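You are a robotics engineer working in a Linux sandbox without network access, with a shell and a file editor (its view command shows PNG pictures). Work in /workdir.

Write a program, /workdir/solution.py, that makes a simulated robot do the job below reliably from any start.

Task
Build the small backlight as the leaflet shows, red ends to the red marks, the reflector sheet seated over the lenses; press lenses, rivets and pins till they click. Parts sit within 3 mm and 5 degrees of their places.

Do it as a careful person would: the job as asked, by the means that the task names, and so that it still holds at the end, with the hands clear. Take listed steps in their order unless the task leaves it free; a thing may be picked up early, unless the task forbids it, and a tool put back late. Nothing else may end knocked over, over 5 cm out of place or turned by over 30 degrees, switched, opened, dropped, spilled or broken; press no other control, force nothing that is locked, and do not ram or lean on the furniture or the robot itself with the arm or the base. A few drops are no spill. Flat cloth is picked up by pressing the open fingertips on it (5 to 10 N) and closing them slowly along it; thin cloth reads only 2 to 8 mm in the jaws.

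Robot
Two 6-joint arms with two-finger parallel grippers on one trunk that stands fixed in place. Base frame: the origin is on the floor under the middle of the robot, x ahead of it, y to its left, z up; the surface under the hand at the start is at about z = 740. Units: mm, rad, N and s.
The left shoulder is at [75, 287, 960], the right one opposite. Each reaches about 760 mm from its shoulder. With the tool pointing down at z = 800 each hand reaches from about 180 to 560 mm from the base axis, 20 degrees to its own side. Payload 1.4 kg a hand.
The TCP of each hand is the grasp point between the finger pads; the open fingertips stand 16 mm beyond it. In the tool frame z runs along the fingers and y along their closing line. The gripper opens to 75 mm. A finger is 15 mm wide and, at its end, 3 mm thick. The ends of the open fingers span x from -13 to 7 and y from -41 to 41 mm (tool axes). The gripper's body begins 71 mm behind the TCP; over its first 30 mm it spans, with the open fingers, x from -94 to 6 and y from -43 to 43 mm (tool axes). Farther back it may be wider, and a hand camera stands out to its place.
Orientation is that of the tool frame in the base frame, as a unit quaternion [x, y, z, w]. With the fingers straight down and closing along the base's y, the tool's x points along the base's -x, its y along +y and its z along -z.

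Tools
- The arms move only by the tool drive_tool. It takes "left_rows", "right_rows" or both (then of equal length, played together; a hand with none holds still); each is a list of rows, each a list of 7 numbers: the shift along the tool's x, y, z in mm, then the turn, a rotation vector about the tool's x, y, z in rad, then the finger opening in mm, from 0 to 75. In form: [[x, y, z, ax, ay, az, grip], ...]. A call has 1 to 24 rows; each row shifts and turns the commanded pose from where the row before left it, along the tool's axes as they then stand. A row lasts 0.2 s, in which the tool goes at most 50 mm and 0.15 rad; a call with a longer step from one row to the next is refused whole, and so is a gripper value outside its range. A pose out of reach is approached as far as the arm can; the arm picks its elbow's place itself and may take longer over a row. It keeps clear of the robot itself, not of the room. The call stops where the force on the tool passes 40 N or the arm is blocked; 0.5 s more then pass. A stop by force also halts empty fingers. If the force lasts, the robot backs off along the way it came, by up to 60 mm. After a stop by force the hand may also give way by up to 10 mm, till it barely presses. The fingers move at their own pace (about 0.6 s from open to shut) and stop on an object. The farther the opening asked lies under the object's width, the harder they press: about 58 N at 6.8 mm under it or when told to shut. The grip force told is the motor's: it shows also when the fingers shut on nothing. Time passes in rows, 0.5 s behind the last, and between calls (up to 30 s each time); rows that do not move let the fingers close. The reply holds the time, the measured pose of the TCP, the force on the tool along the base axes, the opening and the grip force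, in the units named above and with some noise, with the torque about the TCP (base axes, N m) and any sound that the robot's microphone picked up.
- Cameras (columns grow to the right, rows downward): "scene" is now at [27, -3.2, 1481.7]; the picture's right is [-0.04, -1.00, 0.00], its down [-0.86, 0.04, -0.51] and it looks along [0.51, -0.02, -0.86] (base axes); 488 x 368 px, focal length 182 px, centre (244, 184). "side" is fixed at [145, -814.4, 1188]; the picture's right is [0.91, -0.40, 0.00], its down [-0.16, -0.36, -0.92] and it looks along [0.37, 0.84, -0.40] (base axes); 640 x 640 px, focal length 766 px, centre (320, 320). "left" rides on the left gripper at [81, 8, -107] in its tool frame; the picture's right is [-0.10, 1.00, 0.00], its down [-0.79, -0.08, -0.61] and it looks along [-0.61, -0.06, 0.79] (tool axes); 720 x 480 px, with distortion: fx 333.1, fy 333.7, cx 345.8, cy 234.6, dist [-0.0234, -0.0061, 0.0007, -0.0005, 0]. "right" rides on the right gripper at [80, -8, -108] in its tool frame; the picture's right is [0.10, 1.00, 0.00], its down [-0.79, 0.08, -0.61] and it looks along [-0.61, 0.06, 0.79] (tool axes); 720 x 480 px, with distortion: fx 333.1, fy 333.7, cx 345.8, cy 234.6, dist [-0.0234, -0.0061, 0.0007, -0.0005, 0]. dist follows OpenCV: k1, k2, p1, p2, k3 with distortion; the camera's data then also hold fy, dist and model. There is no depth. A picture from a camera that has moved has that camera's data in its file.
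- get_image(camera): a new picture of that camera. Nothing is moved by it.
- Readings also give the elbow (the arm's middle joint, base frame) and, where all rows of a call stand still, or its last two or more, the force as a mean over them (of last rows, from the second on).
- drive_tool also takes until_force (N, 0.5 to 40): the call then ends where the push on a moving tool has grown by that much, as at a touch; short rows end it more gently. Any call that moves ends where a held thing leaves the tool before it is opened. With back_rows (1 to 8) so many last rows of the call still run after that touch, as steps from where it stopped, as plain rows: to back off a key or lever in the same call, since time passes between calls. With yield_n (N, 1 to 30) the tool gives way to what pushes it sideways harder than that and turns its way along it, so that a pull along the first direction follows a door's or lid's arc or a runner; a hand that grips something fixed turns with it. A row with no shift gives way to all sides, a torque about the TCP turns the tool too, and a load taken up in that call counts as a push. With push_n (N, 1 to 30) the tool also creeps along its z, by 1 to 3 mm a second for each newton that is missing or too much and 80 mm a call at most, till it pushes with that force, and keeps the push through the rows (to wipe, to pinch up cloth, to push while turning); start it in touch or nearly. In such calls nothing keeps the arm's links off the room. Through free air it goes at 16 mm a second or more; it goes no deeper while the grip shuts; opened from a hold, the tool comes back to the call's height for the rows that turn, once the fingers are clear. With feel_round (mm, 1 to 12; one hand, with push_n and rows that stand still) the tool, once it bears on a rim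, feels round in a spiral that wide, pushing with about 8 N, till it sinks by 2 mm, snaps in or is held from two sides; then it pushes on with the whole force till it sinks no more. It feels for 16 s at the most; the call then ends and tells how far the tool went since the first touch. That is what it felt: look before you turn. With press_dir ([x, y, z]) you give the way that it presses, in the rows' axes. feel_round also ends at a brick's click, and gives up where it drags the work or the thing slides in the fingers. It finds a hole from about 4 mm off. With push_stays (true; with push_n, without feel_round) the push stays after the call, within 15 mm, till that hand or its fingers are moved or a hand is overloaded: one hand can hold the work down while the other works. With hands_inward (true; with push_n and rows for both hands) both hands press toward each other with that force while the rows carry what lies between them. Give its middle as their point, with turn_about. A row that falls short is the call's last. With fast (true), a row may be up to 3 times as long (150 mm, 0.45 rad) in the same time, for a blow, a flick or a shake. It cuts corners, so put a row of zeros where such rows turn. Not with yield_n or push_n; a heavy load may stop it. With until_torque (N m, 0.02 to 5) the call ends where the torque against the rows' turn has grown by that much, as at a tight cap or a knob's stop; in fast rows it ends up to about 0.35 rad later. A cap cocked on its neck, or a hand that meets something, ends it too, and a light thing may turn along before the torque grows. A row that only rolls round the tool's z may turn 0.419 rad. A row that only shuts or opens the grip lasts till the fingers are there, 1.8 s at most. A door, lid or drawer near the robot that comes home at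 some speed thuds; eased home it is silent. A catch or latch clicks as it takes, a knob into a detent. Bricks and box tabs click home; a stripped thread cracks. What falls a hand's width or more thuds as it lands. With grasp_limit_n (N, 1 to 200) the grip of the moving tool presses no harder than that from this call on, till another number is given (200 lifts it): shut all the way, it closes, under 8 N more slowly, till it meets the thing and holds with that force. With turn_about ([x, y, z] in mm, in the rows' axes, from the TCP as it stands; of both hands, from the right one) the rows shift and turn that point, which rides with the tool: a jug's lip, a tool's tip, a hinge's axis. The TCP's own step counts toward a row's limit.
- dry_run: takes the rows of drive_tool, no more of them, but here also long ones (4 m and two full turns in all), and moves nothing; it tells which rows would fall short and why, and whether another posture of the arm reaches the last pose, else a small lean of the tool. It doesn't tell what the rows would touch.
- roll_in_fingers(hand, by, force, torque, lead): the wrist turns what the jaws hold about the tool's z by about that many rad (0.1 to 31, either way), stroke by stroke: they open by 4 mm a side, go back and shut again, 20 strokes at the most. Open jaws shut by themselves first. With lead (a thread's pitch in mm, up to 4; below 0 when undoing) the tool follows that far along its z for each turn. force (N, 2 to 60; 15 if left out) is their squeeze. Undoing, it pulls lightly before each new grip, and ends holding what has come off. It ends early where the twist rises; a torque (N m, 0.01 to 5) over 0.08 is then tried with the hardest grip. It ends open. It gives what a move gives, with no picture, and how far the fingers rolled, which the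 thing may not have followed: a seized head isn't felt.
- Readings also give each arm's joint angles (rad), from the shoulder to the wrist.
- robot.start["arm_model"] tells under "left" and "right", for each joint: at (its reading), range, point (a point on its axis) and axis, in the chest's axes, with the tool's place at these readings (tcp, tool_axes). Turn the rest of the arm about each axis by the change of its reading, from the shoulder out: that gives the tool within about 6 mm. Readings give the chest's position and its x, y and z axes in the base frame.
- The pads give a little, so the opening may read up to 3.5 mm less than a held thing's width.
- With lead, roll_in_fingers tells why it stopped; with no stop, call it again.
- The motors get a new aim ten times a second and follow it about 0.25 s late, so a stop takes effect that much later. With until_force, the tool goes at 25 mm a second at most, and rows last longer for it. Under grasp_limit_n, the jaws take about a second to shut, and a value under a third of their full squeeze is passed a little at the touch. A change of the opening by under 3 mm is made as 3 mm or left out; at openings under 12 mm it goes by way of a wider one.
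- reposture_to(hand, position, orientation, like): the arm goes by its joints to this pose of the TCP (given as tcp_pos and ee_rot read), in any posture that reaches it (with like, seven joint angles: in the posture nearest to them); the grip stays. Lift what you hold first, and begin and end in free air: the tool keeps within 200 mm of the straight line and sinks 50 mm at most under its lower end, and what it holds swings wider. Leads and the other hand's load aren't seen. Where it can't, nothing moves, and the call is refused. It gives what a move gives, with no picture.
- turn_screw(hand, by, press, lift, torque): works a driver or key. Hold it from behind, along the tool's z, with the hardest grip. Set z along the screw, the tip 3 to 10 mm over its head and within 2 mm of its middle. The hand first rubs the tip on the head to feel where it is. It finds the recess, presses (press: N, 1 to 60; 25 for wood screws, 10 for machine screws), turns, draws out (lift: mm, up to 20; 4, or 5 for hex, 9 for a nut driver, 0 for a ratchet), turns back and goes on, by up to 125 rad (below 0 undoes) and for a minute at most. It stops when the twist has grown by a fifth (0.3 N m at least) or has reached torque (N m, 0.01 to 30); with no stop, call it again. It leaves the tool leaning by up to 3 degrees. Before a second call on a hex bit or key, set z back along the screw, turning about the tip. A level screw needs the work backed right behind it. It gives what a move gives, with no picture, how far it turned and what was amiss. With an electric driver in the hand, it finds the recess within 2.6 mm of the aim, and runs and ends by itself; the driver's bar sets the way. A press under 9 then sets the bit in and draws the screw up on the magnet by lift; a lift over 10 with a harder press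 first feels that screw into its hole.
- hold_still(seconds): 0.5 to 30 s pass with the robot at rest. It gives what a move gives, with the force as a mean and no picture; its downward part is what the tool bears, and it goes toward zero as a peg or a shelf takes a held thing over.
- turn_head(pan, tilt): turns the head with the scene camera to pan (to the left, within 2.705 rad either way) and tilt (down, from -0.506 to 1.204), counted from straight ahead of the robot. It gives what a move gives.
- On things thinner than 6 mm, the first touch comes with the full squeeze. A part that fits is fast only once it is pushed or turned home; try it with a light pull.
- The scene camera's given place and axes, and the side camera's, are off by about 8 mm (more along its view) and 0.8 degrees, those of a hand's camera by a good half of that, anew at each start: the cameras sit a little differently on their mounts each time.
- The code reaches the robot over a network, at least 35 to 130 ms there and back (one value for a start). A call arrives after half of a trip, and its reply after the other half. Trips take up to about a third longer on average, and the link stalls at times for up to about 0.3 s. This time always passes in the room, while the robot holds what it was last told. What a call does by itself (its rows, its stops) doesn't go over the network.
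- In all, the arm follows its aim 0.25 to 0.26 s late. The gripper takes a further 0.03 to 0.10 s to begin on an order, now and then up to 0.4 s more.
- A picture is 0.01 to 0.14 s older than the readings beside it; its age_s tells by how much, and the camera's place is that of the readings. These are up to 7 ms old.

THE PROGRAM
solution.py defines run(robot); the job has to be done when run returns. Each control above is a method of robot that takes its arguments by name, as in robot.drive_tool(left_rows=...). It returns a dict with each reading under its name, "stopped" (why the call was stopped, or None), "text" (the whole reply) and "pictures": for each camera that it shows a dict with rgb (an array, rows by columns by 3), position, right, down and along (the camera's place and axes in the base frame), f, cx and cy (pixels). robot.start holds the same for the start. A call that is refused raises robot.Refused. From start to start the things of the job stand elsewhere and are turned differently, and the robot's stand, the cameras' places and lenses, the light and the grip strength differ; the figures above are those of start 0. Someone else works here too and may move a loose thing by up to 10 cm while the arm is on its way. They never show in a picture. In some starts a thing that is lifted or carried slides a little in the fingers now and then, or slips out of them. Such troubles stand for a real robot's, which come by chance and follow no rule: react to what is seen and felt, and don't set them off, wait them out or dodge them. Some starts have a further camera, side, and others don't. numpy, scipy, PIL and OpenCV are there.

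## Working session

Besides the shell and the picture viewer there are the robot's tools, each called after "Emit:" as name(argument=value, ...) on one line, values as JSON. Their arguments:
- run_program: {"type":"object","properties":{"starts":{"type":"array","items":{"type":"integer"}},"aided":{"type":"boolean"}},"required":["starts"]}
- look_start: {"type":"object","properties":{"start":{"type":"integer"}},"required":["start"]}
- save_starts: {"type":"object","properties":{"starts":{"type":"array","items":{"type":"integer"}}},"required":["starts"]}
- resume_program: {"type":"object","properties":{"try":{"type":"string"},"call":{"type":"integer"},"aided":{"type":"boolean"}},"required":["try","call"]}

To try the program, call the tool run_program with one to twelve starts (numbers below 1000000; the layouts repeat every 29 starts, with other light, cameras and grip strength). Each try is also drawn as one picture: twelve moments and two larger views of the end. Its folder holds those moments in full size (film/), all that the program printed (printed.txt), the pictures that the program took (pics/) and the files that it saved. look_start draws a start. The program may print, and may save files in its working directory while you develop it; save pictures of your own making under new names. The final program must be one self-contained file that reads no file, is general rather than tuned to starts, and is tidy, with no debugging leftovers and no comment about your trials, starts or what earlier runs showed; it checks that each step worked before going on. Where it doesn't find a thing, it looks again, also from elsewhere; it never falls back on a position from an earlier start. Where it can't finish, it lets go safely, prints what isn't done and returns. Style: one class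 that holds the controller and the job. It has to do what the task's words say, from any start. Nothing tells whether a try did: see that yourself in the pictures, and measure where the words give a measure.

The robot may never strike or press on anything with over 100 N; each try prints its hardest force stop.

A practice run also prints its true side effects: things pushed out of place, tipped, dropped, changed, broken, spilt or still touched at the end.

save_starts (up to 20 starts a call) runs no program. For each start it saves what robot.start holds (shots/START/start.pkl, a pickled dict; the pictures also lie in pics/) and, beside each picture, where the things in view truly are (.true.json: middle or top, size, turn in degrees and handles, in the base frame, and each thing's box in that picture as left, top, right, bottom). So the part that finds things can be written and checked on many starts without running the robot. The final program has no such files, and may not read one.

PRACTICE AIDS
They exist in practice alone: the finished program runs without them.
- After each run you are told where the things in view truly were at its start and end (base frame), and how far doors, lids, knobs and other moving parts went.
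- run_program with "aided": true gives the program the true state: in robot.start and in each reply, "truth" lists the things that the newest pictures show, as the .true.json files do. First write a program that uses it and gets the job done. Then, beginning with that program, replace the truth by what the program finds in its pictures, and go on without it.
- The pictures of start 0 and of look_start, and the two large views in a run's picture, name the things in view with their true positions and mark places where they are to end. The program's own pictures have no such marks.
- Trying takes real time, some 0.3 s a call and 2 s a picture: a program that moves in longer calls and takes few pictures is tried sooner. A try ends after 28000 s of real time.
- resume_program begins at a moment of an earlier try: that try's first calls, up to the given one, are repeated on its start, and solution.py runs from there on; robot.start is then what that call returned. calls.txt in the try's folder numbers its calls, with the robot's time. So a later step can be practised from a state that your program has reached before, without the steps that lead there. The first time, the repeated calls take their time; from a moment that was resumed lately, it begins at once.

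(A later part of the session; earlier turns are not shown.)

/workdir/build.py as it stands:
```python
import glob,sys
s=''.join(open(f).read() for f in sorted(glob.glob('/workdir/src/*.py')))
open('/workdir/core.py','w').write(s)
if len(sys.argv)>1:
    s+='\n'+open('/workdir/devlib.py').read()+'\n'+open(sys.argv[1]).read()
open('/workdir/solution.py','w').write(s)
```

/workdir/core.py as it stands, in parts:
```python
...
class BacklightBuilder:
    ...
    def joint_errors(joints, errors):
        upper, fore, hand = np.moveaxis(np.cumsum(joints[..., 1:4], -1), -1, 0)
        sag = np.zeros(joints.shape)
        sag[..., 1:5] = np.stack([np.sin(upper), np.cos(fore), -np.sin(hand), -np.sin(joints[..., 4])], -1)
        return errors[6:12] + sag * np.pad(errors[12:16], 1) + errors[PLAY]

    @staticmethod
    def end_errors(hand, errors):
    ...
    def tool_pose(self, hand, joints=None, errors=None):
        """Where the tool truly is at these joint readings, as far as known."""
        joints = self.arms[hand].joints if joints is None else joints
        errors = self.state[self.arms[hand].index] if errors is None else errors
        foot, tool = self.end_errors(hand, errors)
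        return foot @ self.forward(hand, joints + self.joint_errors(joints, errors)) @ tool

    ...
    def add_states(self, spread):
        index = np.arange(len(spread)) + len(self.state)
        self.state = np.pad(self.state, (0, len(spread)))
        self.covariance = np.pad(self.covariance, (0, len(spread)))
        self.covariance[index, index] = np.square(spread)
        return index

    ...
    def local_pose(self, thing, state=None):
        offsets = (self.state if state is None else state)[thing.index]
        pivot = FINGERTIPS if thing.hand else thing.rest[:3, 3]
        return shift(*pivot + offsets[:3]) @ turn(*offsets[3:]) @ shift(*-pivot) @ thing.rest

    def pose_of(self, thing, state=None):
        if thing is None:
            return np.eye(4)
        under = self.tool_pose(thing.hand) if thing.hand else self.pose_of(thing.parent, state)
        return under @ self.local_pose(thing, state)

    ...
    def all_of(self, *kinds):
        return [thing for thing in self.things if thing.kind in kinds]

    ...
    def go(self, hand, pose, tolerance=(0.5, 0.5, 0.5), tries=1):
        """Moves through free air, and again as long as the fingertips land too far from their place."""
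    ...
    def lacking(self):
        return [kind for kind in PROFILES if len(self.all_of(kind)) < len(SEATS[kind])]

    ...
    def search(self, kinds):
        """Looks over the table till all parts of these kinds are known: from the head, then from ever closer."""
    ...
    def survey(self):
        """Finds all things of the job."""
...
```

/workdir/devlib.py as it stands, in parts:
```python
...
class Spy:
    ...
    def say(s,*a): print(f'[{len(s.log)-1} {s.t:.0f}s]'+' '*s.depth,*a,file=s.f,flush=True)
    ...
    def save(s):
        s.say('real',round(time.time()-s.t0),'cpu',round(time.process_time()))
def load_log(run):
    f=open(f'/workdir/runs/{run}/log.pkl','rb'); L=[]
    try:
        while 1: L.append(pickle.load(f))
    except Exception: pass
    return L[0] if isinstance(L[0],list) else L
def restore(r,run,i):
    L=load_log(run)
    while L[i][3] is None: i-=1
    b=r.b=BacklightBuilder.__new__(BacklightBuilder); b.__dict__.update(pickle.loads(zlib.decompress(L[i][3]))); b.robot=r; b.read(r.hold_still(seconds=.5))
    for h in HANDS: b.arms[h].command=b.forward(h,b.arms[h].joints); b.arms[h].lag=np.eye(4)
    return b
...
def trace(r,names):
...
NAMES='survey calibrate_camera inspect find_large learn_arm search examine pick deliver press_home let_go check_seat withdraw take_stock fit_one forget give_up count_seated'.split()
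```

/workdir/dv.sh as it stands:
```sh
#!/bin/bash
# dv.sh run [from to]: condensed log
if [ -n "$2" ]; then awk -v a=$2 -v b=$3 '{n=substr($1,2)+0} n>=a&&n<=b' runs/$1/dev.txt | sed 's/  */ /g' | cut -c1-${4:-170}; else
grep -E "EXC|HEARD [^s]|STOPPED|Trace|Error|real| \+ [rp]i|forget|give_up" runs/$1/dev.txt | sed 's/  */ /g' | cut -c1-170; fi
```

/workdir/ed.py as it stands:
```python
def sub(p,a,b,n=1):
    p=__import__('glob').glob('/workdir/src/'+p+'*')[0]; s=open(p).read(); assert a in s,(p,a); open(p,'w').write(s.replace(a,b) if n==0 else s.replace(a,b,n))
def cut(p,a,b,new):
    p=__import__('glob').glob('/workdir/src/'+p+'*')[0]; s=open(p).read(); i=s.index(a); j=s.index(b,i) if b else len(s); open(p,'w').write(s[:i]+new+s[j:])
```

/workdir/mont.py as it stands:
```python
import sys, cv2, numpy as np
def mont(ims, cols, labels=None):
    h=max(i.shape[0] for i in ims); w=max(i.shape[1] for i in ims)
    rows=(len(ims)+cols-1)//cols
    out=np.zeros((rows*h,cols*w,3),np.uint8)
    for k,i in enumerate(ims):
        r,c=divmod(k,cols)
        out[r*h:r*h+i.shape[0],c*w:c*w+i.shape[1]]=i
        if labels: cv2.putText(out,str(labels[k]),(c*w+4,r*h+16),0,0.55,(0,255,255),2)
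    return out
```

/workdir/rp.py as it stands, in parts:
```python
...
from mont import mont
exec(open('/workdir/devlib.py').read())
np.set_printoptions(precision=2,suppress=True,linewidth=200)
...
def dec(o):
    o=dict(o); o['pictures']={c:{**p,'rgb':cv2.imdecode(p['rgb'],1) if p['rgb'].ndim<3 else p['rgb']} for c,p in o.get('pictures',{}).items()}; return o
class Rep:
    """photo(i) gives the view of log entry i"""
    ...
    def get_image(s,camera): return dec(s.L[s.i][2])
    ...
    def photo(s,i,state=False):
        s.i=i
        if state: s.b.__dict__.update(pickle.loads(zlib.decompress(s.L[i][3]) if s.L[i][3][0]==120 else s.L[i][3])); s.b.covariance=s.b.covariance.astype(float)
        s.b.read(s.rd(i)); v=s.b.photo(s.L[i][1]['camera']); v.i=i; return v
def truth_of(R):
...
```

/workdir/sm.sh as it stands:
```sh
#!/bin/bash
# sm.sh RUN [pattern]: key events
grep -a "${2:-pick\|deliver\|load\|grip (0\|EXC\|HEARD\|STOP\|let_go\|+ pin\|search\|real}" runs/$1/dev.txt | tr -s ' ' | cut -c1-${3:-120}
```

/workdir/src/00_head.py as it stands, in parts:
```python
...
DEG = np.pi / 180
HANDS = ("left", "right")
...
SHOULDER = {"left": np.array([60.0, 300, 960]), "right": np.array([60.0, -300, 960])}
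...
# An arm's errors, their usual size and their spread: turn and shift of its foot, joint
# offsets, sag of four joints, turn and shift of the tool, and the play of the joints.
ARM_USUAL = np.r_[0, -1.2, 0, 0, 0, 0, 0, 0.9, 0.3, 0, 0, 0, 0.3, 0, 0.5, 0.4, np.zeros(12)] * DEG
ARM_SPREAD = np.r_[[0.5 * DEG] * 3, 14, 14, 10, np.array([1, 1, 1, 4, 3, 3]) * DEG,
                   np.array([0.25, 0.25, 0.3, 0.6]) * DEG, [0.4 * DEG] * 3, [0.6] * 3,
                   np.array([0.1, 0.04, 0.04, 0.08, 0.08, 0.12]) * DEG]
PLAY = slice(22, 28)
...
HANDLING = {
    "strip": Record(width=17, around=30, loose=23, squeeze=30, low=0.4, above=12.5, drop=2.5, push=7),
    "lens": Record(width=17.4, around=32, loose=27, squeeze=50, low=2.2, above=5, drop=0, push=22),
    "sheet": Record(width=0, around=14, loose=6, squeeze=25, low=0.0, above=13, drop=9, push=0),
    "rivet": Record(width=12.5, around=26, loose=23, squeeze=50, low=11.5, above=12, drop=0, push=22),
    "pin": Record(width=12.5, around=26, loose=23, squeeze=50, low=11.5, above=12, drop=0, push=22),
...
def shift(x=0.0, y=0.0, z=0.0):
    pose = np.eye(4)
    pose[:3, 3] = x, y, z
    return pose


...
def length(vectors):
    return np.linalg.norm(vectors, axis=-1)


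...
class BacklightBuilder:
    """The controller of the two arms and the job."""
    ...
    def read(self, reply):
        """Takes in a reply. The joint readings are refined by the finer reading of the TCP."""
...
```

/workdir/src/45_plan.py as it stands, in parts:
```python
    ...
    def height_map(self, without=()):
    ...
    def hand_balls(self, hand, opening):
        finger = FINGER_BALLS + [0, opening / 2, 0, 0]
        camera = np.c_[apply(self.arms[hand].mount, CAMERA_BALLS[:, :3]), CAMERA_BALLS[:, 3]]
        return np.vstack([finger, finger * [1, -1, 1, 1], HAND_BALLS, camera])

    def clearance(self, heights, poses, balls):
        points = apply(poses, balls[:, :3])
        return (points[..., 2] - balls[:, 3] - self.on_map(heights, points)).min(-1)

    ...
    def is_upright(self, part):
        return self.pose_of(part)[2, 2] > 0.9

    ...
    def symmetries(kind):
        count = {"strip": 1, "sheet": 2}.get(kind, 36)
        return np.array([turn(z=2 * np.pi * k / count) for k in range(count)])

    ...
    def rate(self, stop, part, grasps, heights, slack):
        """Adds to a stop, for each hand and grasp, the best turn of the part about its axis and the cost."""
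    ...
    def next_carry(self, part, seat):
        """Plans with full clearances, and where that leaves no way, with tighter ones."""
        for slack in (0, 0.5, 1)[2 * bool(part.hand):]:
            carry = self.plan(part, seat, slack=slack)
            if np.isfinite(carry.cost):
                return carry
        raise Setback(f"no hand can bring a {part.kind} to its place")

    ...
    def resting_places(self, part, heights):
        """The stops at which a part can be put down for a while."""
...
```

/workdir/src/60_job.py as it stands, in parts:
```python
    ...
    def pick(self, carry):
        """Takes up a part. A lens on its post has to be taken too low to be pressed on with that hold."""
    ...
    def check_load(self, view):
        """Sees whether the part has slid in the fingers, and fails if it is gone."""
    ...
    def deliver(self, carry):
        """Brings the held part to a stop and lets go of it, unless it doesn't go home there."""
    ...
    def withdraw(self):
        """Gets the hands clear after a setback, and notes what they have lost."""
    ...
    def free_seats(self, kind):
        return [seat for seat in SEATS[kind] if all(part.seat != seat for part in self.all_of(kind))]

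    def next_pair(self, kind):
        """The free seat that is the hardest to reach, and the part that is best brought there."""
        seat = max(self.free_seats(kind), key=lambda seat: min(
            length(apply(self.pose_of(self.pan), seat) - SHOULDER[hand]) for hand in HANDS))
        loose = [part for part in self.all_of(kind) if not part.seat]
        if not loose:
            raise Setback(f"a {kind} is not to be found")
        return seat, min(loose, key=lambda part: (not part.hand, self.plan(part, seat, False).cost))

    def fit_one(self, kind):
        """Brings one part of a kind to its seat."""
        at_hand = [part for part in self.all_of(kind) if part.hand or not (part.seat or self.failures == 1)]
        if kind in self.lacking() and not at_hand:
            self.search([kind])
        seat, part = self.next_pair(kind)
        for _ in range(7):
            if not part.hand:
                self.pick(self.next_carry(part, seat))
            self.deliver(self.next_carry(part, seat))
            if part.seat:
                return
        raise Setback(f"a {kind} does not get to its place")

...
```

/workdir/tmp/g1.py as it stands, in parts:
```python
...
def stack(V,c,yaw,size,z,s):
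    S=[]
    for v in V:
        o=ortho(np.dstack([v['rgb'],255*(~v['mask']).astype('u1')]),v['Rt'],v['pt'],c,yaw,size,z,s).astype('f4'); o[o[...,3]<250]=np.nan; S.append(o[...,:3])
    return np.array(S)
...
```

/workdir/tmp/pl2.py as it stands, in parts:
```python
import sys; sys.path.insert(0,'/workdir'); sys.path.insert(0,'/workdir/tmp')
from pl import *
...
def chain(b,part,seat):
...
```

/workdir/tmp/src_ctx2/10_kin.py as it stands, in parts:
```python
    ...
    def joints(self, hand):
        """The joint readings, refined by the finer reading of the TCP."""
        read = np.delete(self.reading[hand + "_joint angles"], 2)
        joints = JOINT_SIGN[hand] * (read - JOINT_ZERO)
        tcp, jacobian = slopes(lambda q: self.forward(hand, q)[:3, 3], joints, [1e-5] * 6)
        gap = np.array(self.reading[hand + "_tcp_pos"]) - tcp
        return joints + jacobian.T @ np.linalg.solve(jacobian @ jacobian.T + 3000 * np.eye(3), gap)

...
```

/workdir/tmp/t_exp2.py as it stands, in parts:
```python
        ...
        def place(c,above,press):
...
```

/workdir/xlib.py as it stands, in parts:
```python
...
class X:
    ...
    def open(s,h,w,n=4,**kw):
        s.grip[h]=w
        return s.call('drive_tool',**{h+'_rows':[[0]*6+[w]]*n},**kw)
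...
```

```bash
cd /workdir && cat > tmp/e33.py <<'E'
import sys; sys.path.insert(0,'/workdir')
from ed import *
sub('60','''        at_hand = [part for part in self.all_of(kind) if part.hand or not (part.seat or self.failures == 1)]
        if kind in self.lacking() and not at_hand:
''','''        loose = [part for part in self.all_of(kind) if not part.seat]
        if kind in self.lacking() and (not loose or self.failures == 1) and not any(part.hand for part in loose):
''')
sub('00','''# offsets, sag of four joints, turn and shift of the tool, and the play of the joints.
ARM_USUAL = np.r_[0, -1.2, 0, 0, 0, 0, 0, 0.9, 0.3, 0, 0, 0, 0.3, 0, 0.5, 0.4, np.zeros(12)] * DEG
''','''# offsets, sag of four joints, turn and shift of the tool, the play of the joints, and
# the shoulder's sag under the forearm.
ARM_USUAL = np.r_[0, -1.2, 0, 0, 0, 0, 0, 0.65, 0.3, 0, 0, 0, 0.3, 0, 0.5, 0.4, np.zeros(12), 0.3] * DEG
''')
sub('00','0.08, 0.08, 0.12]) * DEG]','0.08, 0.08, 0.12, 0.5]) * DEG]')
sub('10','''        sag = np.zeros(joints.shape)
        sag[..., 1:5] = np.stack([np.sin(upper), np.cos(fore), -np.sin(hand), -np.sin(joints[..., 4])], -1)
        return errors[6:12] + sag * np.pad(errors[12:16], 1) + errors[PLAY]
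''','''        sag = np.zeros(joints.shape)
        sag[..., 1:5] = errors[12:16] * np.stack([np.sin(upper), np.cos(fore), -np.sin(hand), -np.sin(joints[..., 4])], -1)
        sag[..., 1] += errors[28] * np.cos(fore)
        return errors[6:12] + sag + errors[PLAY]
''')
s=open('/workdir/rp.py').read()
s=s.replace("s.b.covariance=s.b.covariance.astype(float)\n","s.b.covariance=s.b.covariance.astype(float); upgrade(s.b)\n"); open('/workdir/rp.py','w').write(s)
s=open('/workdir/devlib.py').read()
s=s.replace("def restore(","def upgrade(b):\n    for a in b.arms.values():\n        if len(a.index)==28: a.index=np.r_[a.index,b.add_states([1e-9])]\n    for t in b.things:\n        if t.kind in HANDLING and not hasattr(t,'least_width'): t.least_width=HANDLING[t.kind].width-2.5\ndef restore(").replace("b.robot=r; b.read","b.robot=r; upgrade(b); b.read"); open('/workdir/devlib.py','w').write(s)
E
python3 tmp/e33.py; cat tmp/t_far.py tmp/t_res.py; cd tmp; cat > a12.py <<'E'
from pl2 import *
for run in sys.argv[1:]:
    R=Rep(run); b=R.b
    i=next(int(l[1:].split()[0]) for l in open(f'../runs/{run}/dev.txt') if ' pick ' in l and ('rivet' in l or 'pin' in l))
    R.photo([k for k in R.pics if k<=i][-1],True); print(run)
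    for kind in ('rivet','pin'):
        while [p for p in b.all_of(kind) if not p.seat]:
            t=time.time(); seat,p=b.next_pair(kind); w=b.pose_of(p)[:3,3].round(); print(' ',kind,w,chain(b,p,seat),round(time.time()-t),flush=True); p.seat=seat
E
PYTHONPATH=$PYTHONPATH:. python3 a12.py 022_start100 022_start104 > o1.txt & PYTHONPATH=$PYTHONPATH:. python3 a12.py 022_start89 019_start62 019_start54 >o2.txt; wait; cat o1.txt o2.txt | tr -s ' '
```

```text
def run(robot):
    r=Spy(robot); trace(r,NAMES)
    try:
        b=BacklightBuilder(r); b.survey()
        far=lambda t:min(length((b.pose_of(t)[:3,3]-SHOULDER[h])[:2]) for h in HANDS)+400*(not b.is_upright(t))
        for part in sorted(b.all_of('rivet','pin'),key=far)[::-1]:
          if far(part)<750: break
          seat=b.free_seats(part.kind)[0]
          try:
            for k in range(0):
                c=b.next_carry(part,seat); P=b.pose_of(part); b.pick(c)
                c.stop=b.stop_at(P); c.end=shift(-10)@P; b.deliver(c)
                b.inspect(b.all_of('board')[0],['right'])
            for _ in range(6):
                if not part.hand: b.pick(b.next_carry(part,seat))
                b.deliver(b.next_carry(part,seat))
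                if part.seat: break
          except Setback as e: print(e); b.withdraw()
    except KeyboardInterrupt: print('dev stop')
    except Exception: r.say(traceback.format_exc()); print(traceback.format_exc())
    r.save()

def run(robot):
    r=Spy(robot); trace(r,NAMES)
    try:
        b=restore(r,'017_start51',105)
        part=[t for t in b.all_of('rivet') if not b.is_upright(t)][0]; seat=b.free_seats('rivet')[0]
        for _ in range(4):
            if not part.hand: b.pick(b.next_carry(part,seat))
            b.deliver(b.next_carry(part,seat))
            if part.seat: break
    except KeyboardInterrupt: print('dev stop')
    except Exception: r.say(traceback.format_exc()); print(traceback.format_exc())
    r.save()
022_start100
 rivet [395. -34. 740.] l0/L20/r0/p20 0
 rivet [438. -30. 740.] l0/L20/r0/p20 0
 rivet [605. 81. 740.] l1/L36/r0/p36 0
 rivet [647. -64. 740.] r6/L44/r0/p44 0
 pin [ 701. -168. 740.] r5/L44/r0/p44 0
 pin [ 720. -278. 740.] r6/L48/r0/p48 0
 pin [ 766. -122. 740.] r39/L63/r35/p63>[ 351. -145.]t0 l1/L24/r0/p24 2
 pin [ 778. -281. 740.] r33/L63/r-35/p63>[399. -13.]t0 l0/L12/r0/p12 2
022_start104
 rivet [294. 0. 740.] l0/L16/r0/p16 0
 rivet [ 316. -352. 740.] l10/L48/r0/p48 1
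 rivet [ 543. -346. 740.] r1/L24/r0/p24 0
 rivet [ 659. -258. 740.] r2/L40/r0/p40 0
 pin [493. -10. 740.] l0/L20/r0/p20 1
 pin [634. -8. 740.] l2/L40/r0/p40 0
 pin [ 472. -363. 740.] r1/L28/r0/p28 0
 pin [ 323. -388. 740.] r1/L20/r0/p20 0
022_start89
 rivet [ 675. -404. 740.] r2/L40/r0/p40 0
 rivet [ 722. -308. 740.] r7/L48/r0/p48 0
 rivet [ 628. -423. 747.] r34/L39/r0/p51>[341. 141.]t90 r21/L50/r0/p40>[ 329. -167.]t0 r0/L12/r0/p12 4
 rivet [ 763. -208. 740.] r24/L54/r-25/p54>[355. 205.]t0 l0/L8/r0/p8 1
 pin [ 523. -449. 740.] r0/L24/r0/p24 1
 pin [ 354. -450. 740.] r0/L16/r0/p16 0
 pin [ 332. -409. 740.] r3/L40/r0/p40 0
 pin [ 689. -191. 740.] r11/L48/r0/p48 2
019_start62
 rivet [354. -8. 740.] l0/L24/r0/p24 0
 rivet [434. -30. 740.] l0/L20/r0/p20 0
 rivet [ 466. -296. 740.] r1/L28/r0/p28 0
 rivet [ 769. -123. 740.] [0.5]r32/L60/r-35/p60>[363. 193.]t0 l0/L12/r0/p12 2
 pin [ 398. -310. 740.] r1/L28/r0/p28 0
 pin [648. -28. 740.] r3/L40/r0/p40 0
 pin [ 788. -324. 740.] r31/L58/r-30/p58>[ 391. -131.]t0 l1/L24/r0/p24 2
019_start54
 rivet [434. -77. 740.] l0/L24/r0/p24 0
 rivet [ 621. -336. 740.] r11/L32/r0/p32>[327. 177.]t0 l0/L12/r0/p12 1
 rivet [ 678. -256. 740.] r2/L40/r0/p40 0
 rivet [ 773. -183. 740.] r31/L61/r-30/p61>[335. 263.]t0 l0/L8/r0/p8 1
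 pin [ 439. -383. 740.] r0/L20/r0/p20 0
 pin [ 271. -218. 740.] l1/L28/r0/p28 0
 pin [ 450. -326. 740.] r4/L44/r0/p44 0
```

```bash
cd /workdir && cat > tmp/t_far.py <<'E'

def run(robot):
    r=Spy(robot); trace(r,NAMES)
    try:
        b=BacklightBuilder(r); b.survey()
        far=lambda t:min(length((b.pose_of(t)[:3,3]-SHOULDER[h])[:2]) for h in HANDS)+400*(not b.is_upright(t))*(b.setbacks>0)
        for n in range(5):
          part=max([p for p in b.all_of('rivet','pin') if not p.seat],key=lambda p:far(p)+1000*bool(p.hand))
          if far(part)<695 and not part.hand: break
          seat=b.free_seats(part.kind)[0]
          try:
            for _ in range(6):
                if not part.hand: b.pick(b.next_carry(part,seat))
                b.deliver(b.next_carry(part,seat))
                if part.seat: break
          except Setback as e:
            print(e); b.withdraw(); b.setbacks+=1
            if b.lacking(): b.search(b.lacking())
    except KeyboardInterrupt: print('dev stop')
    except Exception: r.say(traceback.format_exc()); print(traceback.format_exc())
    r.save()
E
python3 build.py tmp/t_far.py
```

```text
(no output)
```

Emit:
run_program(starts=[129,118,108,112], aided=true)

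```text
start 129: the program ran to its end; ended at 289 s after 114 calls; force stops 0; side effects: none; picture: runs/023_start129/film.png
truly, at the start (base frame, mm): small backlight pan middle [442.0, 201.0, 759.0], turned 90.0 degrees; short backlight strip middle [505.0, -123.0, 765.0], turned 0.0 degrees; short backlight strip middle [505.0, -173.0, 765.0], turned 0.0 degrees; small reflector sheet middle [495.0, 532.0, 753.0], turned -1.0 degrees; clip-on lens middle [360.0, -230.0, 765.0], turned -90.0 degrees; clip-on lens middle [402.0, -230.0, 765.0], turned -90.0 degrees; clip-on lens middle [444.0, -230.0, 765.0], turned -90.0 degrees; clip-on lens middle [486.0, -230.0, 765.0], turned -90.0 degrees; clip-on lens middle [360.0, -280.0, 765.0], turned -90.0 degrees; clip-on lens middle [402.0, -280.0, 765.0], turned -90.0 degrees; clip-on lens middle [444.0, -280.0, 765.0], turned -90.0 degrees; clip-on lens middle [486.0, -280.0, 765.0], turned -90.0 degrees; push rivet middle [437.0, -30.0, 749.0], turned -35.0 degrees; push rivet middle [604.0, 81.0, 749.0], turned 172.0 degrees; push rivet middle [646.0, -63.0, 749.0], turned -88.0 degrees; push rivet middle [394.0, -33.0, 749.0], turned -103.0 degrees
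truly, at the end (base frame, mm): small backlight pan middle [442.0, 201.0, 759.0], turned 90.0 degrees; short backlight strip middle [500.0, -123.0, 765.0], turned -1.0 degrees; short backlight strip middle [500.0, -173.0, 765.0], turned -1.0 degrees; small reflector sheet middle [495.0, 532.0, 753.0], turned -1.0 degrees; clip-on lens middle [354.0, -229.0, 765.0], turned -91.0 degrees; clip-on lens middle [396.0, -229.0, 765.0], turned -91.0 degrees; clip-on lens middle [438.0, -230.0, 765.0], turned -91.0 degrees; clip-on lens middle [480.0, -230.0, 765.0], turned -91.0 degrees; clip-on lens middle [354.0, -279.0, 765.0], turned -91.0 degrees; clip-on lens middle [396.0, -279.0, 765.0], turned -91.0 degrees; clip-on lens middle [438.0, -280.0, 765.0], turned -91.0 degrees; clip-on lens middle [480.0, -280.0, 765.0], turned -91.0 degrees; push rivet middle [437.0, -30.0, 749.0], turned -35.0 degrees; push rivet middle [604.0, 81.0, 749.0], turned 172.0 degrees; push rivet middle [646.0, -63.0, 749.0], turned -88.0 degrees; push rivet middle [394.0, -33.0, 749.0], turned -103.0 degrees
the pin did not come into the jaws
no hand can bring a pin to its place
no hand can bring a pin to its place
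no hand can bring a pin to its place
no hand can bring a pin to its place

start 118: the program ran to its end; ended at 238 s after 134 calls; force stops 0; side effects: bl rivet2 is still touched; picture: runs/023_start118/film.png
truly, at the start (base frame, mm): small backlight pan middle [488.0, 88.0, 759.0], turned 77.0 degrees; short backlight strip middle [466.0, -178.0, 765.0], turned -1.0 degrees; short backlight strip middle [466.0, -228.0, 765.0], turned -1.0 degrees; small reflector sheet middle [436.0, 425.0, 753.0], turned 180.0 degrees; clip-on lens middle [320.0, -283.0, 765.0], turned -91.0 degrees; clip-on lens middle [362.0, -284.0, 765.0], turned -91.0 degrees; clip-on lens middle [404.0, -284.0, 765.0], turned -91.0 degrees; clip-on lens middle [446.0, -285.0, 765.0], turned -91.0 degrees; clip-on lens middle [320.0, -333.0, 765.0], turned -91.0 degrees; clip-on lens middle [362.0, -334.0, 765.0], turned -91.0 degrees; clip-on lens middle [404.0, -334.0, 765.0], turned -91.0 degrees; clip-on lens middle [446.0, -335.0, 765.0], turned -91.0 degrees; push rivet middle [721.0, -308.0, 749.0], turned -89.0 degrees; push rivet middle [674.0, -403.0, 749.0], turned 33.0 degrees; push rivet middle [762.0, -208.0, 749.0], turned 161.0 degrees; push rivet middle [625.0, -414.0, 747.0], turned 17.0 degrees
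truly, at the end (base frame, mm): small backlight pan middle [489.0, 88.0, 759.0], turned 78.0 degrees; short backlight strip middle [466.0, -178.0, 765.0], turned -1.0 degrees; short backlight strip middle [466.0, -228.0, 765.0], turned -1.0 degrees; small reflector sheet middle [436.0, 425.0, 753.0], turned 180.0 degrees; clip-on lens middle [320.0, -283.0, 765.0], turned -91.0 degrees; clip-on lens middle [362.0, -284.0, 765.0], turned -91.0 degrees; clip-on lens middle [404.0, -284.0, 765.0], turned -91.0 degrees; clip-on lens middle [446.0, -285.0, 765.0], turned -91.0 degrees; clip-on lens middle [320.0, -333.0, 765.0], turned -91.0 degrees; clip-on lens middle [362.0, -334.0, 765.0], turned -91.0 degrees; clip-on lens middle [404.0, -334.0, 765.0], turned -91.0 degrees; clip-on lens middle [446.0, -335.0, 765.0], turned -91.0 degrees; push rivet middle [721.0, -308.0, 749.0], turned -89.0 degrees; push rivet middle [674.0, -403.0, 749.0], turned 33.0 degrees; push rivet middle [541.0, 13.0, 822.0], turned -169.0 degrees; push rivet middle [625.0, -414.0, 747.0], turned 17.0 degrees
no hand can bring a rivet to its place
no hand can bring a rivet to its place
no hand can bring a rivet to its place
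no hand can bring a rivet to its place
no hand can bring a rivet to its place

start 108: the program ran to its end; ended at 229 s after 98 calls; force stops 0; side effects: none; picture: runs/023_start108/film.png
truly, at the start (base frame, mm): small backlight pan middle [530.0, 281.0, 759.0], turned -90.0 degrees; short backlight strip middle [505.0, 27.0, 765.0], turned 0.0 degrees; short backlight strip middle [505.0, -23.0, 765.0], turned 0.0 degrees; small reflector sheet middle [480.0, 682.0, 753.0], turned -106.0 degrees; clip-on lens middle [360.0, -80.0, 765.0], turned -90.0 degrees; clip-on lens middle [402.0, -80.0, 765.0], turned -90.0 degrees; clip-on lens middle [444.0, -80.0, 765.0], turned -90.0 degrees; clip-on lens middle [486.0, -80.0, 765.0], turned -90.0 degrees; clip-on lens middle [360.0, -130.0, 765.0], turned -90.0 degrees; clip-on lens middle [402.0, -130.0, 765.0], turned -90.0 degrees; clip-on lens middle [444.0, -130.0, 765.0], turned -90.0 degrees; clip-on lens middle [486.0, -130.0, 765.0], turned -90.0 degrees; push rivet middle [754.0, -107.0, 749.0], turned 164.0 degrees; push rivet middle [328.0, -54.0, 749.0], turned 179.0 degrees; push rivet middle [377.0, 117.0, 749.0], turned 156.0 degrees; push rivet middle [468.0, -185.0, 749.0], turned -153.0 degrees
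truly, at the end (base frame, mm): small backlight pan middle [530.0, 281.0, 759.0], turned -90.0 degrees; short backlight strip middle [505.0, 27.0, 765.0], turned 0.0 degrees; short backlight strip middle [505.0, -23.0, 765.0], turned 0.0 degrees; small reflector sheet middle [480.0, 682.0, 753.0], turned -106.0 degrees; clip-on lens middle [360.0, -80.0, 765.0], turned -90.0 degrees; clip-on lens middle [402.0, -80.0, 765.0], turned -90.0 degrees; clip-on lens middle [444.0, -80.0, 765.0], turned -90.0 degrees; clip-on lens middle [486.0, -80.0, 765.0], turned -90.0 degrees; clip-on lens middle [360.0, -130.0, 765.0], turned -90.0 degrees; clip-on lens middle [402.0, -130.0, 765.0], turned -90.0 degrees; clip-on lens middle [444.0, -130.0, 765.0], turned -90.0 degrees; clip-on lens middle [486.0, -130.0, 765.0], turned -90.0 degrees; push rivet middle [471.0, 350.0, 753.0], turned -166.0 degrees; push rivet middle [328.0, -54.0, 749.0], turned 179.0 degrees; push rivet middle [468.0, -185.0, 749.0], turned -153.0 degrees; support pin middle [441.0, -250.0, 757.0], turned 58.0 degrees

start 112: the program ran to its end; ended at 241 s after 110 calls; force stops 0; side effects: none; picture: runs/023_start112/film.png
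truly, at the start (base frame, mm): small backlight pan middle [463.0, 146.0, 759.0], turned -96.0 degrees; short backlight strip middle [455.0, -123.0, 765.0], turned 0.0 degrees; short backlight strip middle [455.0, -173.0, 765.0], turned 0.0 degrees; small reflector sheet middle [455.0, 531.0, 753.0], turned -31.0 degrees; clip-on lens middle [310.0, -230.0, 765.0], turned -90.0 degrees; clip-on lens middle [352.0, -230.0, 765.0], turned -90.0 degrees; clip-on lens middle [394.0, -230.0, 765.0], turned -90.0 degrees; clip-on lens middle [436.0, -230.0, 765.0], turned -90.0 degrees; clip-on lens middle [310.0, -280.0, 765.0], turned -90.0 degrees; clip-on lens middle [352.0, -280.0, 765.0], turned -90.0 degrees; clip-on lens middle [394.0, -280.0, 765.0], turned -90.0 degrees; clip-on lens middle [436.0, -280.0, 765.0], turned -90.0 degrees; push rivet middle [772.0, -183.0, 749.0], turned -41.0 degrees; push rivet middle [677.0, -257.0, 749.0], turned 91.0 degrees; push rivet middle [620.0, -337.0, 749.0], turned 51.0 degrees; push rivet middle [432.0, -78.0, 749.0], turned 48.0 degrees
truly, at the end (base frame, mm): small backlight pan middle [463.0, 146.0, 759.0], turned -96.0 degrees; short backlight strip middle [455.0, -123.0, 765.0], turned 0.0 degrees; short backlight strip middle [455.0, -173.0, 765.0], turned 0.0 degrees; small reflector sheet middle [455.0, 531.0, 753.0], turned -31.0 degrees; clip-on lens middle [310.0, -230.0, 765.0], turned -90.0 degrees; clip-on lens middle [352.0, -230.0, 765.0], turned -90.0 degrees; clip-on lens middle [394.0, -230.0, 765.0], turned -90.0 degrees; clip-on lens middle [436.0, -230.0, 765.0], turned -90.0 degrees; clip-on lens middle [310.0, -280.0, 765.0], turned -90.0 degrees; clip-on lens middle [352.0, -280.0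, 765.0], turned -90.0 degrees; clip-on lens middle [394.0, -280.0, 765.0], turned -90.0 degrees; clip-on lens middle [436.0, -280.0, 765.0], turned -90.0 degrees; push rivet middle [411.0, 219.0, 753.0], turned -38.0 degrees; push rivet middle [677.0, -257.0, 749.0], turned 91.0 degrees; push rivet middle [620.0, -337.0, 749.0], turned 51.0 degrees; push rivet middle [432.0, -78.0, 749.0], turned 48.0 degrees
```

```bash
cd /workdir; grep -a -A42 " pick " runs/023_start129/dev.txt | tr -s ' ' | cut -c1-150 | head -48; echo; grep -a -A12 " pick " runs/023_start118/dev.txt | tr -s ' ' | cut -c1-150; ./sm.sh 023_start108 "pick\|deliver\|load\|grip (0\|EXC\|HEARD" 150;  ./sm.sh 023_start112 "pick\|deliver\|load\|grip (0\|EXC\|HEARD" 150
```

```text
[61 162s] pick right pin#28[ 764.6 -121.7 740. ]y2t0 cost33.5 lean66 -> [ 65. -75. 3.]
[63 168s] look right ('pin', False) pin#29:82/0.41/d0.7 pin#29:66/0.30/d0.5 rivet#24:75/0.45/d1.1 rivet#25:73/0.63/d0.4
[63 168s] inspect pin#28[ 764.4 -121.8 740. ]y2t0 ['right']
[65 171s] look right ('pin', True) rivet#24:79/0.53/d1.6 pin#26:77/0.46/d0.4 pin#27:69/0.41/d0.1 pin#29:74/0.37/d0.5 pin#28:64/0.46/d0.1
[67 174s] look right rivet#24:74/0.60/d1.4 rivet#25:72/0.65/d0.3
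[68 178s] mv [ 766. -118.6 767.3] miss [-0.3 -0. 2.4] F [-3.66 0. 1.97] w 26.0
[69 178s] look right ('pin', True) rivet#24:56/0.64/d2.6 rivet#25:54/0.24/d0.9 pin#28:59/0.30/d0.4
[70 179s] mv [ 768. -119.5 765.1] miss [2.3 1.7 2.9] F [2.01 0.73 0.7 ] w 26.0
[71 180s] mv [ 768. -119.5 765.1] miss [2.1 0.9 3.2] F [ 2.81 1.71 -0.68] w 26.0
[72 181s] mv [ 768. -119.5 765.1] miss [2.1 0.7 2.9] F [-1.55 0.54 0.98] w 26.0
[73 183s] mv [ 768. -119.5 765.1] miss [1.4 0.5 2.2] F [3.02 1.1 0.89] w 26.0
[74 184s] mv [ 768. -119.5 765.1] miss [1.5 0.4 2.3] F [ 4.67 1.58 -0.15] w 26.0
[75 185s] grip (0, 50) 0.0 [ 769.4 -119.7 767.9]
[76 186s] grip (26,) 26.0 [ 769.5 -119.7 768. ]
[76 186s] EXC RuntimeError('the pin did not come into the jaws')
[76 186s] withdraw
[77 188s] mv [ 749.9 -104.2 803. ] miss [ -3.8 -2.5 -10.3] F [ 1.53 0.65 -2.26] w 26.0
[77 188s] forget pin#28[ 765.2 -121.7 740.2]y2t0
[77 188s] search ['pin']
[80 194s] examine [ 799. -301. 752.]
[82 199s] look right pin#26:80/0.52/d1.1 pin#27:68/0.48/d0.1 pin#29:76/0.54/d0.5
[84 202s] look right pin#26:91/0.46/d0.9 pin#27:67/0.42/d0.1 pin#29:91/0.36/d0.2
[84 202s] examine [325. 433. 752.]
[87 211s] look left pan#9:5/0.14/d0.7 sheet#10:11/0.09/d0.3 pin#29:54/0.32/d0.6
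[89 214s] look left sheet#10:11/0.09/d1.2
[89 214s] examine [ 741. -299. 752.]
[92 227s] look right pin#26:77/0.42/d1.4 pin#29:61/0.46/d0.2
[94 230s] look right pin#26:64/0.43/d0.3 pin#27:70/0.41/d0.1 pin#29:64/0.38/d0.3
[94 230s] examine [327. 143. 752.]
[97 240s] look left pan#9:5/0.17/d0.3 rivet#25:39/0.40/d0.0
[99 243s] look left pan#9:9/0.18/d1.0 lens#20:34/0.51/d2.4 rivet#22:68/0.24/d1.1 rivet#23:61/0.27/d0.9
[99 243s] examine [329. 241. 752.]
[101 250s] look left pan#9:7/0.18/d0.4 lens#14:40/0.66/d3.3 lens#15:38/0.35/d1.5
[103 254s] look left pan#9:9/0.11/d0.5 sheet#10:7/0.10/d0.6
[103 254s] examine [329. 223. 752.]
[105 263s] look left pan#9:7/0.15/d1.4
[107 266s] look left pan#9:8/0.08/d0.8 sheet#10:8/0.13/d0.7
[110 282s] look right rivet#24:64/0.36/d0.8 rivet#25:69/0.45/d0.2 pin#26:68/0.44/d0.6 pin#27:60/0.37/d0.1 pin#29:64/0.38/d0.0
[110 282s] examine [ 770.6 -145.3 747. ]
[112 286s] look right rivet#24:76/0.44/d2.0 pin#26:76/0.61/d0.2 pin#27:69/0.52/d0.0 pin#29:79/0.46/d0.1
[114 289s] look right rivet#24:54/0.49/d1.0 pin#26:68/0.53/d0.7 pin#27:68/0.55/d0.1 pin#29:69/0.48/d0.1
[114 289s] + pin#30[ 769. -132.9 747. ]y-75t90
[114 289s] withdraw

[53 128s] pick right rivet#25[ 761.4 -209.1 740. ]y-0t0 cost24.3 lean56 -> [ 561. -179. 765.]
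[55 134s] look right ('rivet', True) pin#29:68/0.23/d0.9 pin#29:71/0.22/d0.9 rivet#25:44/0.58/d1.1
[56 136s] mv [ 764. -207.2 754.3] miss [ 1.6 -2. 1.7] F [-1.73 -0.13 0.55] w 25.8
[57 136s] look right ('rivet', True) rivet#25:62/0.58/d1.9
[58 138s] mv [ 765.8 -208. 751. ] miss [ 0.3 -0.3 0.4] F [-6.39 -0.51 1.63] w 25.8
[59 139s] grip (0, 50) 14.0 [ 767.4 -207.7 752. ]
[60 140s] mv [ 767.4 -207.7 792. ] miss [-1.6 -0.9 -2.7] F [ 2.02 0.01 -1.67] w 14.0
[61 140s] look right 
[61 140s] load w 14.0 [-0.31 -0.07 0.27 -3.76 -0.11 1.68] rivet#25:44/0.55/d0.7
[61 140s] deliver right rivet#25[ 761.7 -211.3 777. ]y2t4 cost0.8 lean58 -> (-70.0, -59.0, 3.5)
[63 145s] look right ('pan', True) pan#9:4/0.10/d0.8
[63 145s] load w 14.0 [-0.33 0.07 0.6 -6.6 0.42 1.29] rivet#25:51/0.54/d0.2
[64 147s] mv [533.7 9.6 769.9] miss [-2. -1.6 3.2] F [ 0.16 -0.58 0.98] w 14.0
[59 165s] pick right rivet#22[ 754.3 -107.6 740. ]y-0t0 cost25.1 lean56 -> [365. 207. 740.]
[67 181s] grip (0, 50) 13.9 [ 760.7 -105.8 752.8]
[69 182s] load w 13.9 [-0.36 -0.24 0.29 -1.15 -0.59 -0.79] rivet#22:43/0.43/d0.6
[69 182s] deliver right rivet#22[ 755.5 -109.6 776.4]y-0t0 cost10.3 lean57 -> [365. 207. 740.]
[71 189s] load w 13.9 [-0.6 -0.04 0.88 -1.78 -0.44 -1.44] rivet#22:44/0.44/d0.5
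[76 196s] pick left rivet#22[365. 207. 740.]y20t0 cost0.1 lean8 -> (-70.0, -59.0, 3.5)
[85 214s] grip (0, 50) 12.4 [366.6 206.7 751.9]
[86 216s] deliver left rivet#22[365.9 207. 779. ]y20t0 cost0.0 lean8 -> (-70.0, -59.0, 3.5)
[88 218s] load w 12.4 [-0.04 -0.02 -0.03 0.02 -0.86 -0.01] rivet#22:32/0.84/d0.2
[90 220s] load w 12.4 [-0.07 0. 0.03 0.01 -1.2 0.01] rivet#22:39/0.74/d0.1
[94 226s] HEARD snap
[65 166s] pick right rivet#22[ 772.9 -183.7 740. ]y0t0 cost31.1 lean63 -> [ 381. -123. 765.]
[79 192s] grip (0, 50) 13.8 [ 777.2 -183.4 752.6]
[81 194s] load w 13.8 [ 0.85 -0.56 1.11 -3.73 -1.4 1.53] rivet#22:61/0.74/d1.1
[81 194s] deliver right rivet#22[ 772.5 -186.6 774.2]y3t4 cost11.5 lean64 -> [ 381. -123. 765.]
[83 200s] load w 13.8 [ 0.67 -0.58 1.66 -3.49 -1.5 2. ] rivet#22:52/0.89/d0.6
[88 208s] pick left rivet#22[ 381. -123. 765.]y-40t0 cost0.5 lean20 -> (-70.0, -59.0, 3.5)
[96 224s] grip (0, 50) 12.4 [ 384.2 -125. 777.6]
[97 226s] deliver left rivet#22[ 381.9 -122.9 802.7]y-40t0 cost0.1 lean20 -> (-70.0, -59.0, 3.5)
[99 229s] load w 12.4 [-0.36 0.06 -0.16 0.07 -0.91 -0.03] rivet#22:42/0.49/d0.5
[101 230s] load w 12.4 [-0.45 0.02 -0.1 0.12 -1.41 -0.05] rivet#22:42/0.49/d0.2
[106 237s] HEARD snap
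```

```bash
cd /workdir && ./dv.sh 023_start118 64 125 150 | grep -v " mv " | head -16; python3 att.py 023_start118; sed -n 73,78p runs/023_start129/calls.txt | cut -c1-120; cat > tmp/t_res.py <<'E'

def run(robot):
    r=Spy(robot); trace(r,NAMES)
    try:
        b=restore(r,'023_start129',69); b.arms['right'].grip=0
        r.get_image(camera='right'); b.go('right',shift(-8,0,25)@b.tool_pose('right')); r.get_image(camera='right'); print(b.reading['text'][:700])
    except Exception: r.say(traceback.format_exc()); print(traceback.format_exc())
    r.save()
E
python3 build.py tmp/t_res.py
```

```text
[65 147s] look right 
[65 147s] load w 14.0 [-0.58 0.18 1. -6.34 0.46 0.44] rivet#25:47/0.50/d0.5
[65 147s] press_home right 
[77 160s] look right 
[77 160s] load w 14.0 [-0.58 0.18 1. -6.34 0.46 0.44]
[98 185s] look right 
[98 185s] load w 13.8 [-0.58 0.18 1. -6.34 0.46 0.44]
[120 211s] look right 
[120 211s] load w 13.8 [-6.98 2.09 -6.39 6.32 7.01 11.28] rivet#25:23/0.17/d10.9
023_start118
  65 r r 58  | 3.7/1 2.2/11 -0.2/18 -1.1/20 -2.8/25 3.1/5 | 3.3/-0 2.2/10 -0.5/21 -1.4/20 -2.6/23 3.8/-0 | 4.8/1 2.3/11 -1.3/14 -4.3/19 -7.5/24 -8.5/21 4.0/-4 | 3.3/1 3.1/1 2.4/5 | 3.5/0 3.1/3 0.6/9 -2.8/14 -5.3/23 -7.1/24 -12.5/25 3.6/-1 | 3
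73 182.6 s drive_tool
74 183.8 s drive_tool
75 184.8 s drive_tool
76 185.7 s drive_tool
77 187.5 s drive_tool
78 192.9 s drive_tool
```

Emit:
resume_program(try="023_start129", call=75, aided=true)

```text
start 129: the program ran to its end; ended at 187 s after 4 calls; force stops 0; side effects: none; picture: runs/024_start129/film.png
truly, at the start (base frame, mm): small backlight pan middle [442.0, 201.0, 759.0], turned 90.0 degrees; short backlight strip middle [505.0, -123.0, 765.0], turned 0.0 degrees; short backlight strip middle [505.0, -173.0, 765.0], turned 0.0 degrees; small reflector sheet middle [495.0, 532.0, 753.0], turned -1.0 degrees; clip-on lens middle [360.0, -230.0, 765.0], turned -90.0 degrees; clip-on lens middle [402.0, -230.0, 765.0], turned -90.0 degrees; clip-on lens middle [444.0, -230.0, 765.0], turned -90.0 degrees; clip-on lens middle [486.0, -230.0, 765.0], turned -90.0 degrees; clip-on lens middle [360.0, -280.0, 765.0], turned -90.0 degrees; clip-on lens middle [402.0, -280.0, 765.0], turned -90.0 degrees; clip-on lens middle [444.0, -280.0, 765.0], turned -90.0 degrees; clip-on lens middle [486.0, -280.0, 765.0], turned -90.0 degrees; push rivet middle [437.0, -30.0, 749.0], turned -35.0 degrees; push rivet middle [604.0, 81.0, 749.0], turned 172.0 degrees; push rivet middle [646.0, -63.0, 749.0], turned -88.0 degrees; push rivet middle [394.0, -33.0, 749.0], turned -103.0 degrees
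truly, at the end (base frame, mm): small backlight pan middle [442.0, 201.0, 759.0], turned 90.0 degrees; short backlight strip middle [505.0, -123.0, 765.0], turned 0.0 degrees; short backlight strip middle [505.0, -173.0, 765.0], turned 0.0 degrees; small reflector sheet middle [495.0, 532.0, 753.0], turned -1.0 degrees; clip-on lens middle [360.0, -230.0, 765.0], turned -90.0 degrees; clip-on lens middle [402.0, -230.0, 765.0], turned -90.0 degrees; clip-on lens middle [444.0, -230.0, 765.0], turned -90.0 degrees; clip-on lens middle [486.0, -230.0, 765.0], turned -90.0 degrees; clip-on lens middle [360.0, -280.0, 765.0], turned -90.0 degrees; clip-on lens middle [402.0, -280.0, 765.0], turned -90.0 degrees; clip-on lens middle [444.0, -280.0, 765.0], turned -90.0 degrees; clip-on lens middle [486.0, -280.0, 765.0], turned -90.0 degrees; push rivet middle [437.0, -30.0, 749.0], turned -35.0 degrees; push rivet middle [604.0, 81.0, 749.0], turned 172.0 degrees; push rivet middle [646.0, -63.0, 749.0], turned -88.0 degrees; push rivet middle [394.0, -33.0, 749.0], turned -103.0 degrees
time_s: 187.3
left_tcp_pos: [161.0, 516.4, 988.7]
left_ee_rot: [-0.539, 0.842, 0.004, 0.001]
left_wrist_force: [0.3, -0.3, 0.0]
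left_mean force: [-0.01, 0.32, 0.14]
left_wrist_torque: [0.02, 0.05, 0.0]
left_width: 20.5
left_grip_force: 0.1
left_joint angles: [-1.131, 0.035, 0.0, 1.754, 1.347, 1.576, 0.007]
left_elbow: [73.0, 327.1, 1224.0]
right_tcp_pos: [754.3, -132.2, 778.2]
right_ee_rot: [-0.491, 0.697, 0.001, 0.522]
right_wrist_force: [-2.9, -0.8, -0.7]
right_mean force: [1.2, 0.17, -2.06]
right_wrist_torque: [0.01, -0.08, 0.02]
right_width: 0.0
right_grip_force: 39.5
right_joint angles: [0.194, 1.4, 0.0, 0.745, -0.065, 1.199, -0.813]
right_elbow: [335.0, -246.1, 1005.1]
right joints all
```

```bash
cd /workdir && python3 - <<'E'
from rp import *
A=load_log('023_start129'); B=load_log('024_start129')
ims=[dec(A[i][2])['pictures']['right']['rgb'] for i in (67,69)]+[dec(e[2])['pictures']['right']['rgb'] for e in B if e[0]=='get_image']
save('m',mont([cv2.resize(i[80:320,180:540],None,fx=2,fy=2) for i in ims],2))
E
```

```text
(no output)
```

View /workdir/tmp/m.png

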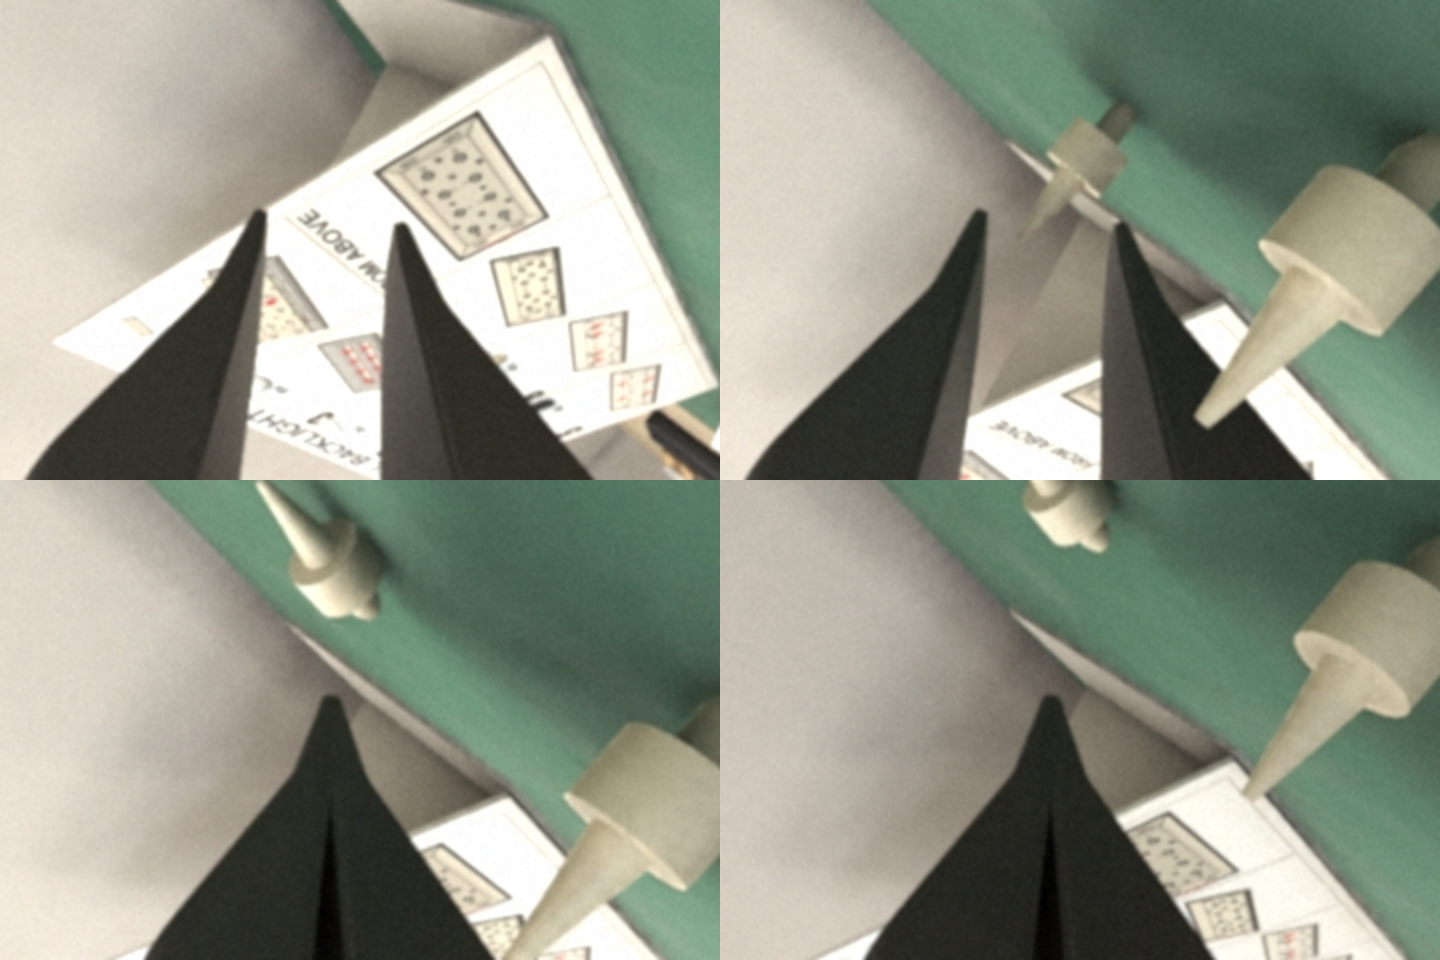

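```bash
cd /workdir && python3 sh.py 023_start118 61 65 77 120 -c 1 2>&1 | tail -1; cd tmp; cat > a13.py <<'E'
from pl2 import *
R=Rep('023_start118'); b=R.b
ims=[]
for i in (61,65,77,120):
    v=R.photo(i,True); ims.append(cv2.resize(v.rgb[120:260,280:440].astype('u1'),None,fx=2.4,fy=2.4))
save('m',mont(ims,4))
b.check_load(v); p=b.arms['right'].held; print(b.local_pose(p))
heights, grasps = b.height_map(without=[p]), b.grasps(p)
st=[b.rate(s,p,grasps,heights,1) for s in b.resting_places(p,heights)]
print(len(st),[round(s.costs[1,-1],1) for s in st if np.isfinite(s.costs[1,-1])])
s=st[-1]; tools=s.place@b.symmetries('rivet')@grasps.poses[-1]; balls=b.hand_balls('right',26)
print(b.clearance(heights,tools,balls).round(0)); print(b.clearance(heights,tools,balls[balls[:,3]>=2]).round(0))
E
PYTHONPATH=$PYTHONPATH:. python3 a13.py
```

```text
ValueError: not enough values to unpack (expected 4, got 1)
[[-0.04 -0.72 -0.69  3.49]
 [-0.69  0.51 -0.5   9.66]
 [ 0.72  0.46 -0.52 12.1 ]
 [ 0.    0.    0.    1.  ]]
69 []
[ -14.  -15.  -16.  -30.  -52.  -74.  -99. -131. -160. -195. -223. -248. -267. -262. -278. -262. -211. -209. -200. -185. -165. -139. -114. -105.  -84.  -72.  -68.  -57.  -53.  -34.  -21.  -25.  -22.
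  -20.  -16.  -13.]
[ -11.  -10.  -11.  -30.  -52.  -74.  -99. -131. -160. -195. -223. -248. -267. -262. -278. -262. -211. -209. -200. -185. -165. -139. -114. -105.  -84.  -72.  -68.  -57.  -53.  -34.  -21.  -25.  -22.
  -20.  -16.  -13.]
```

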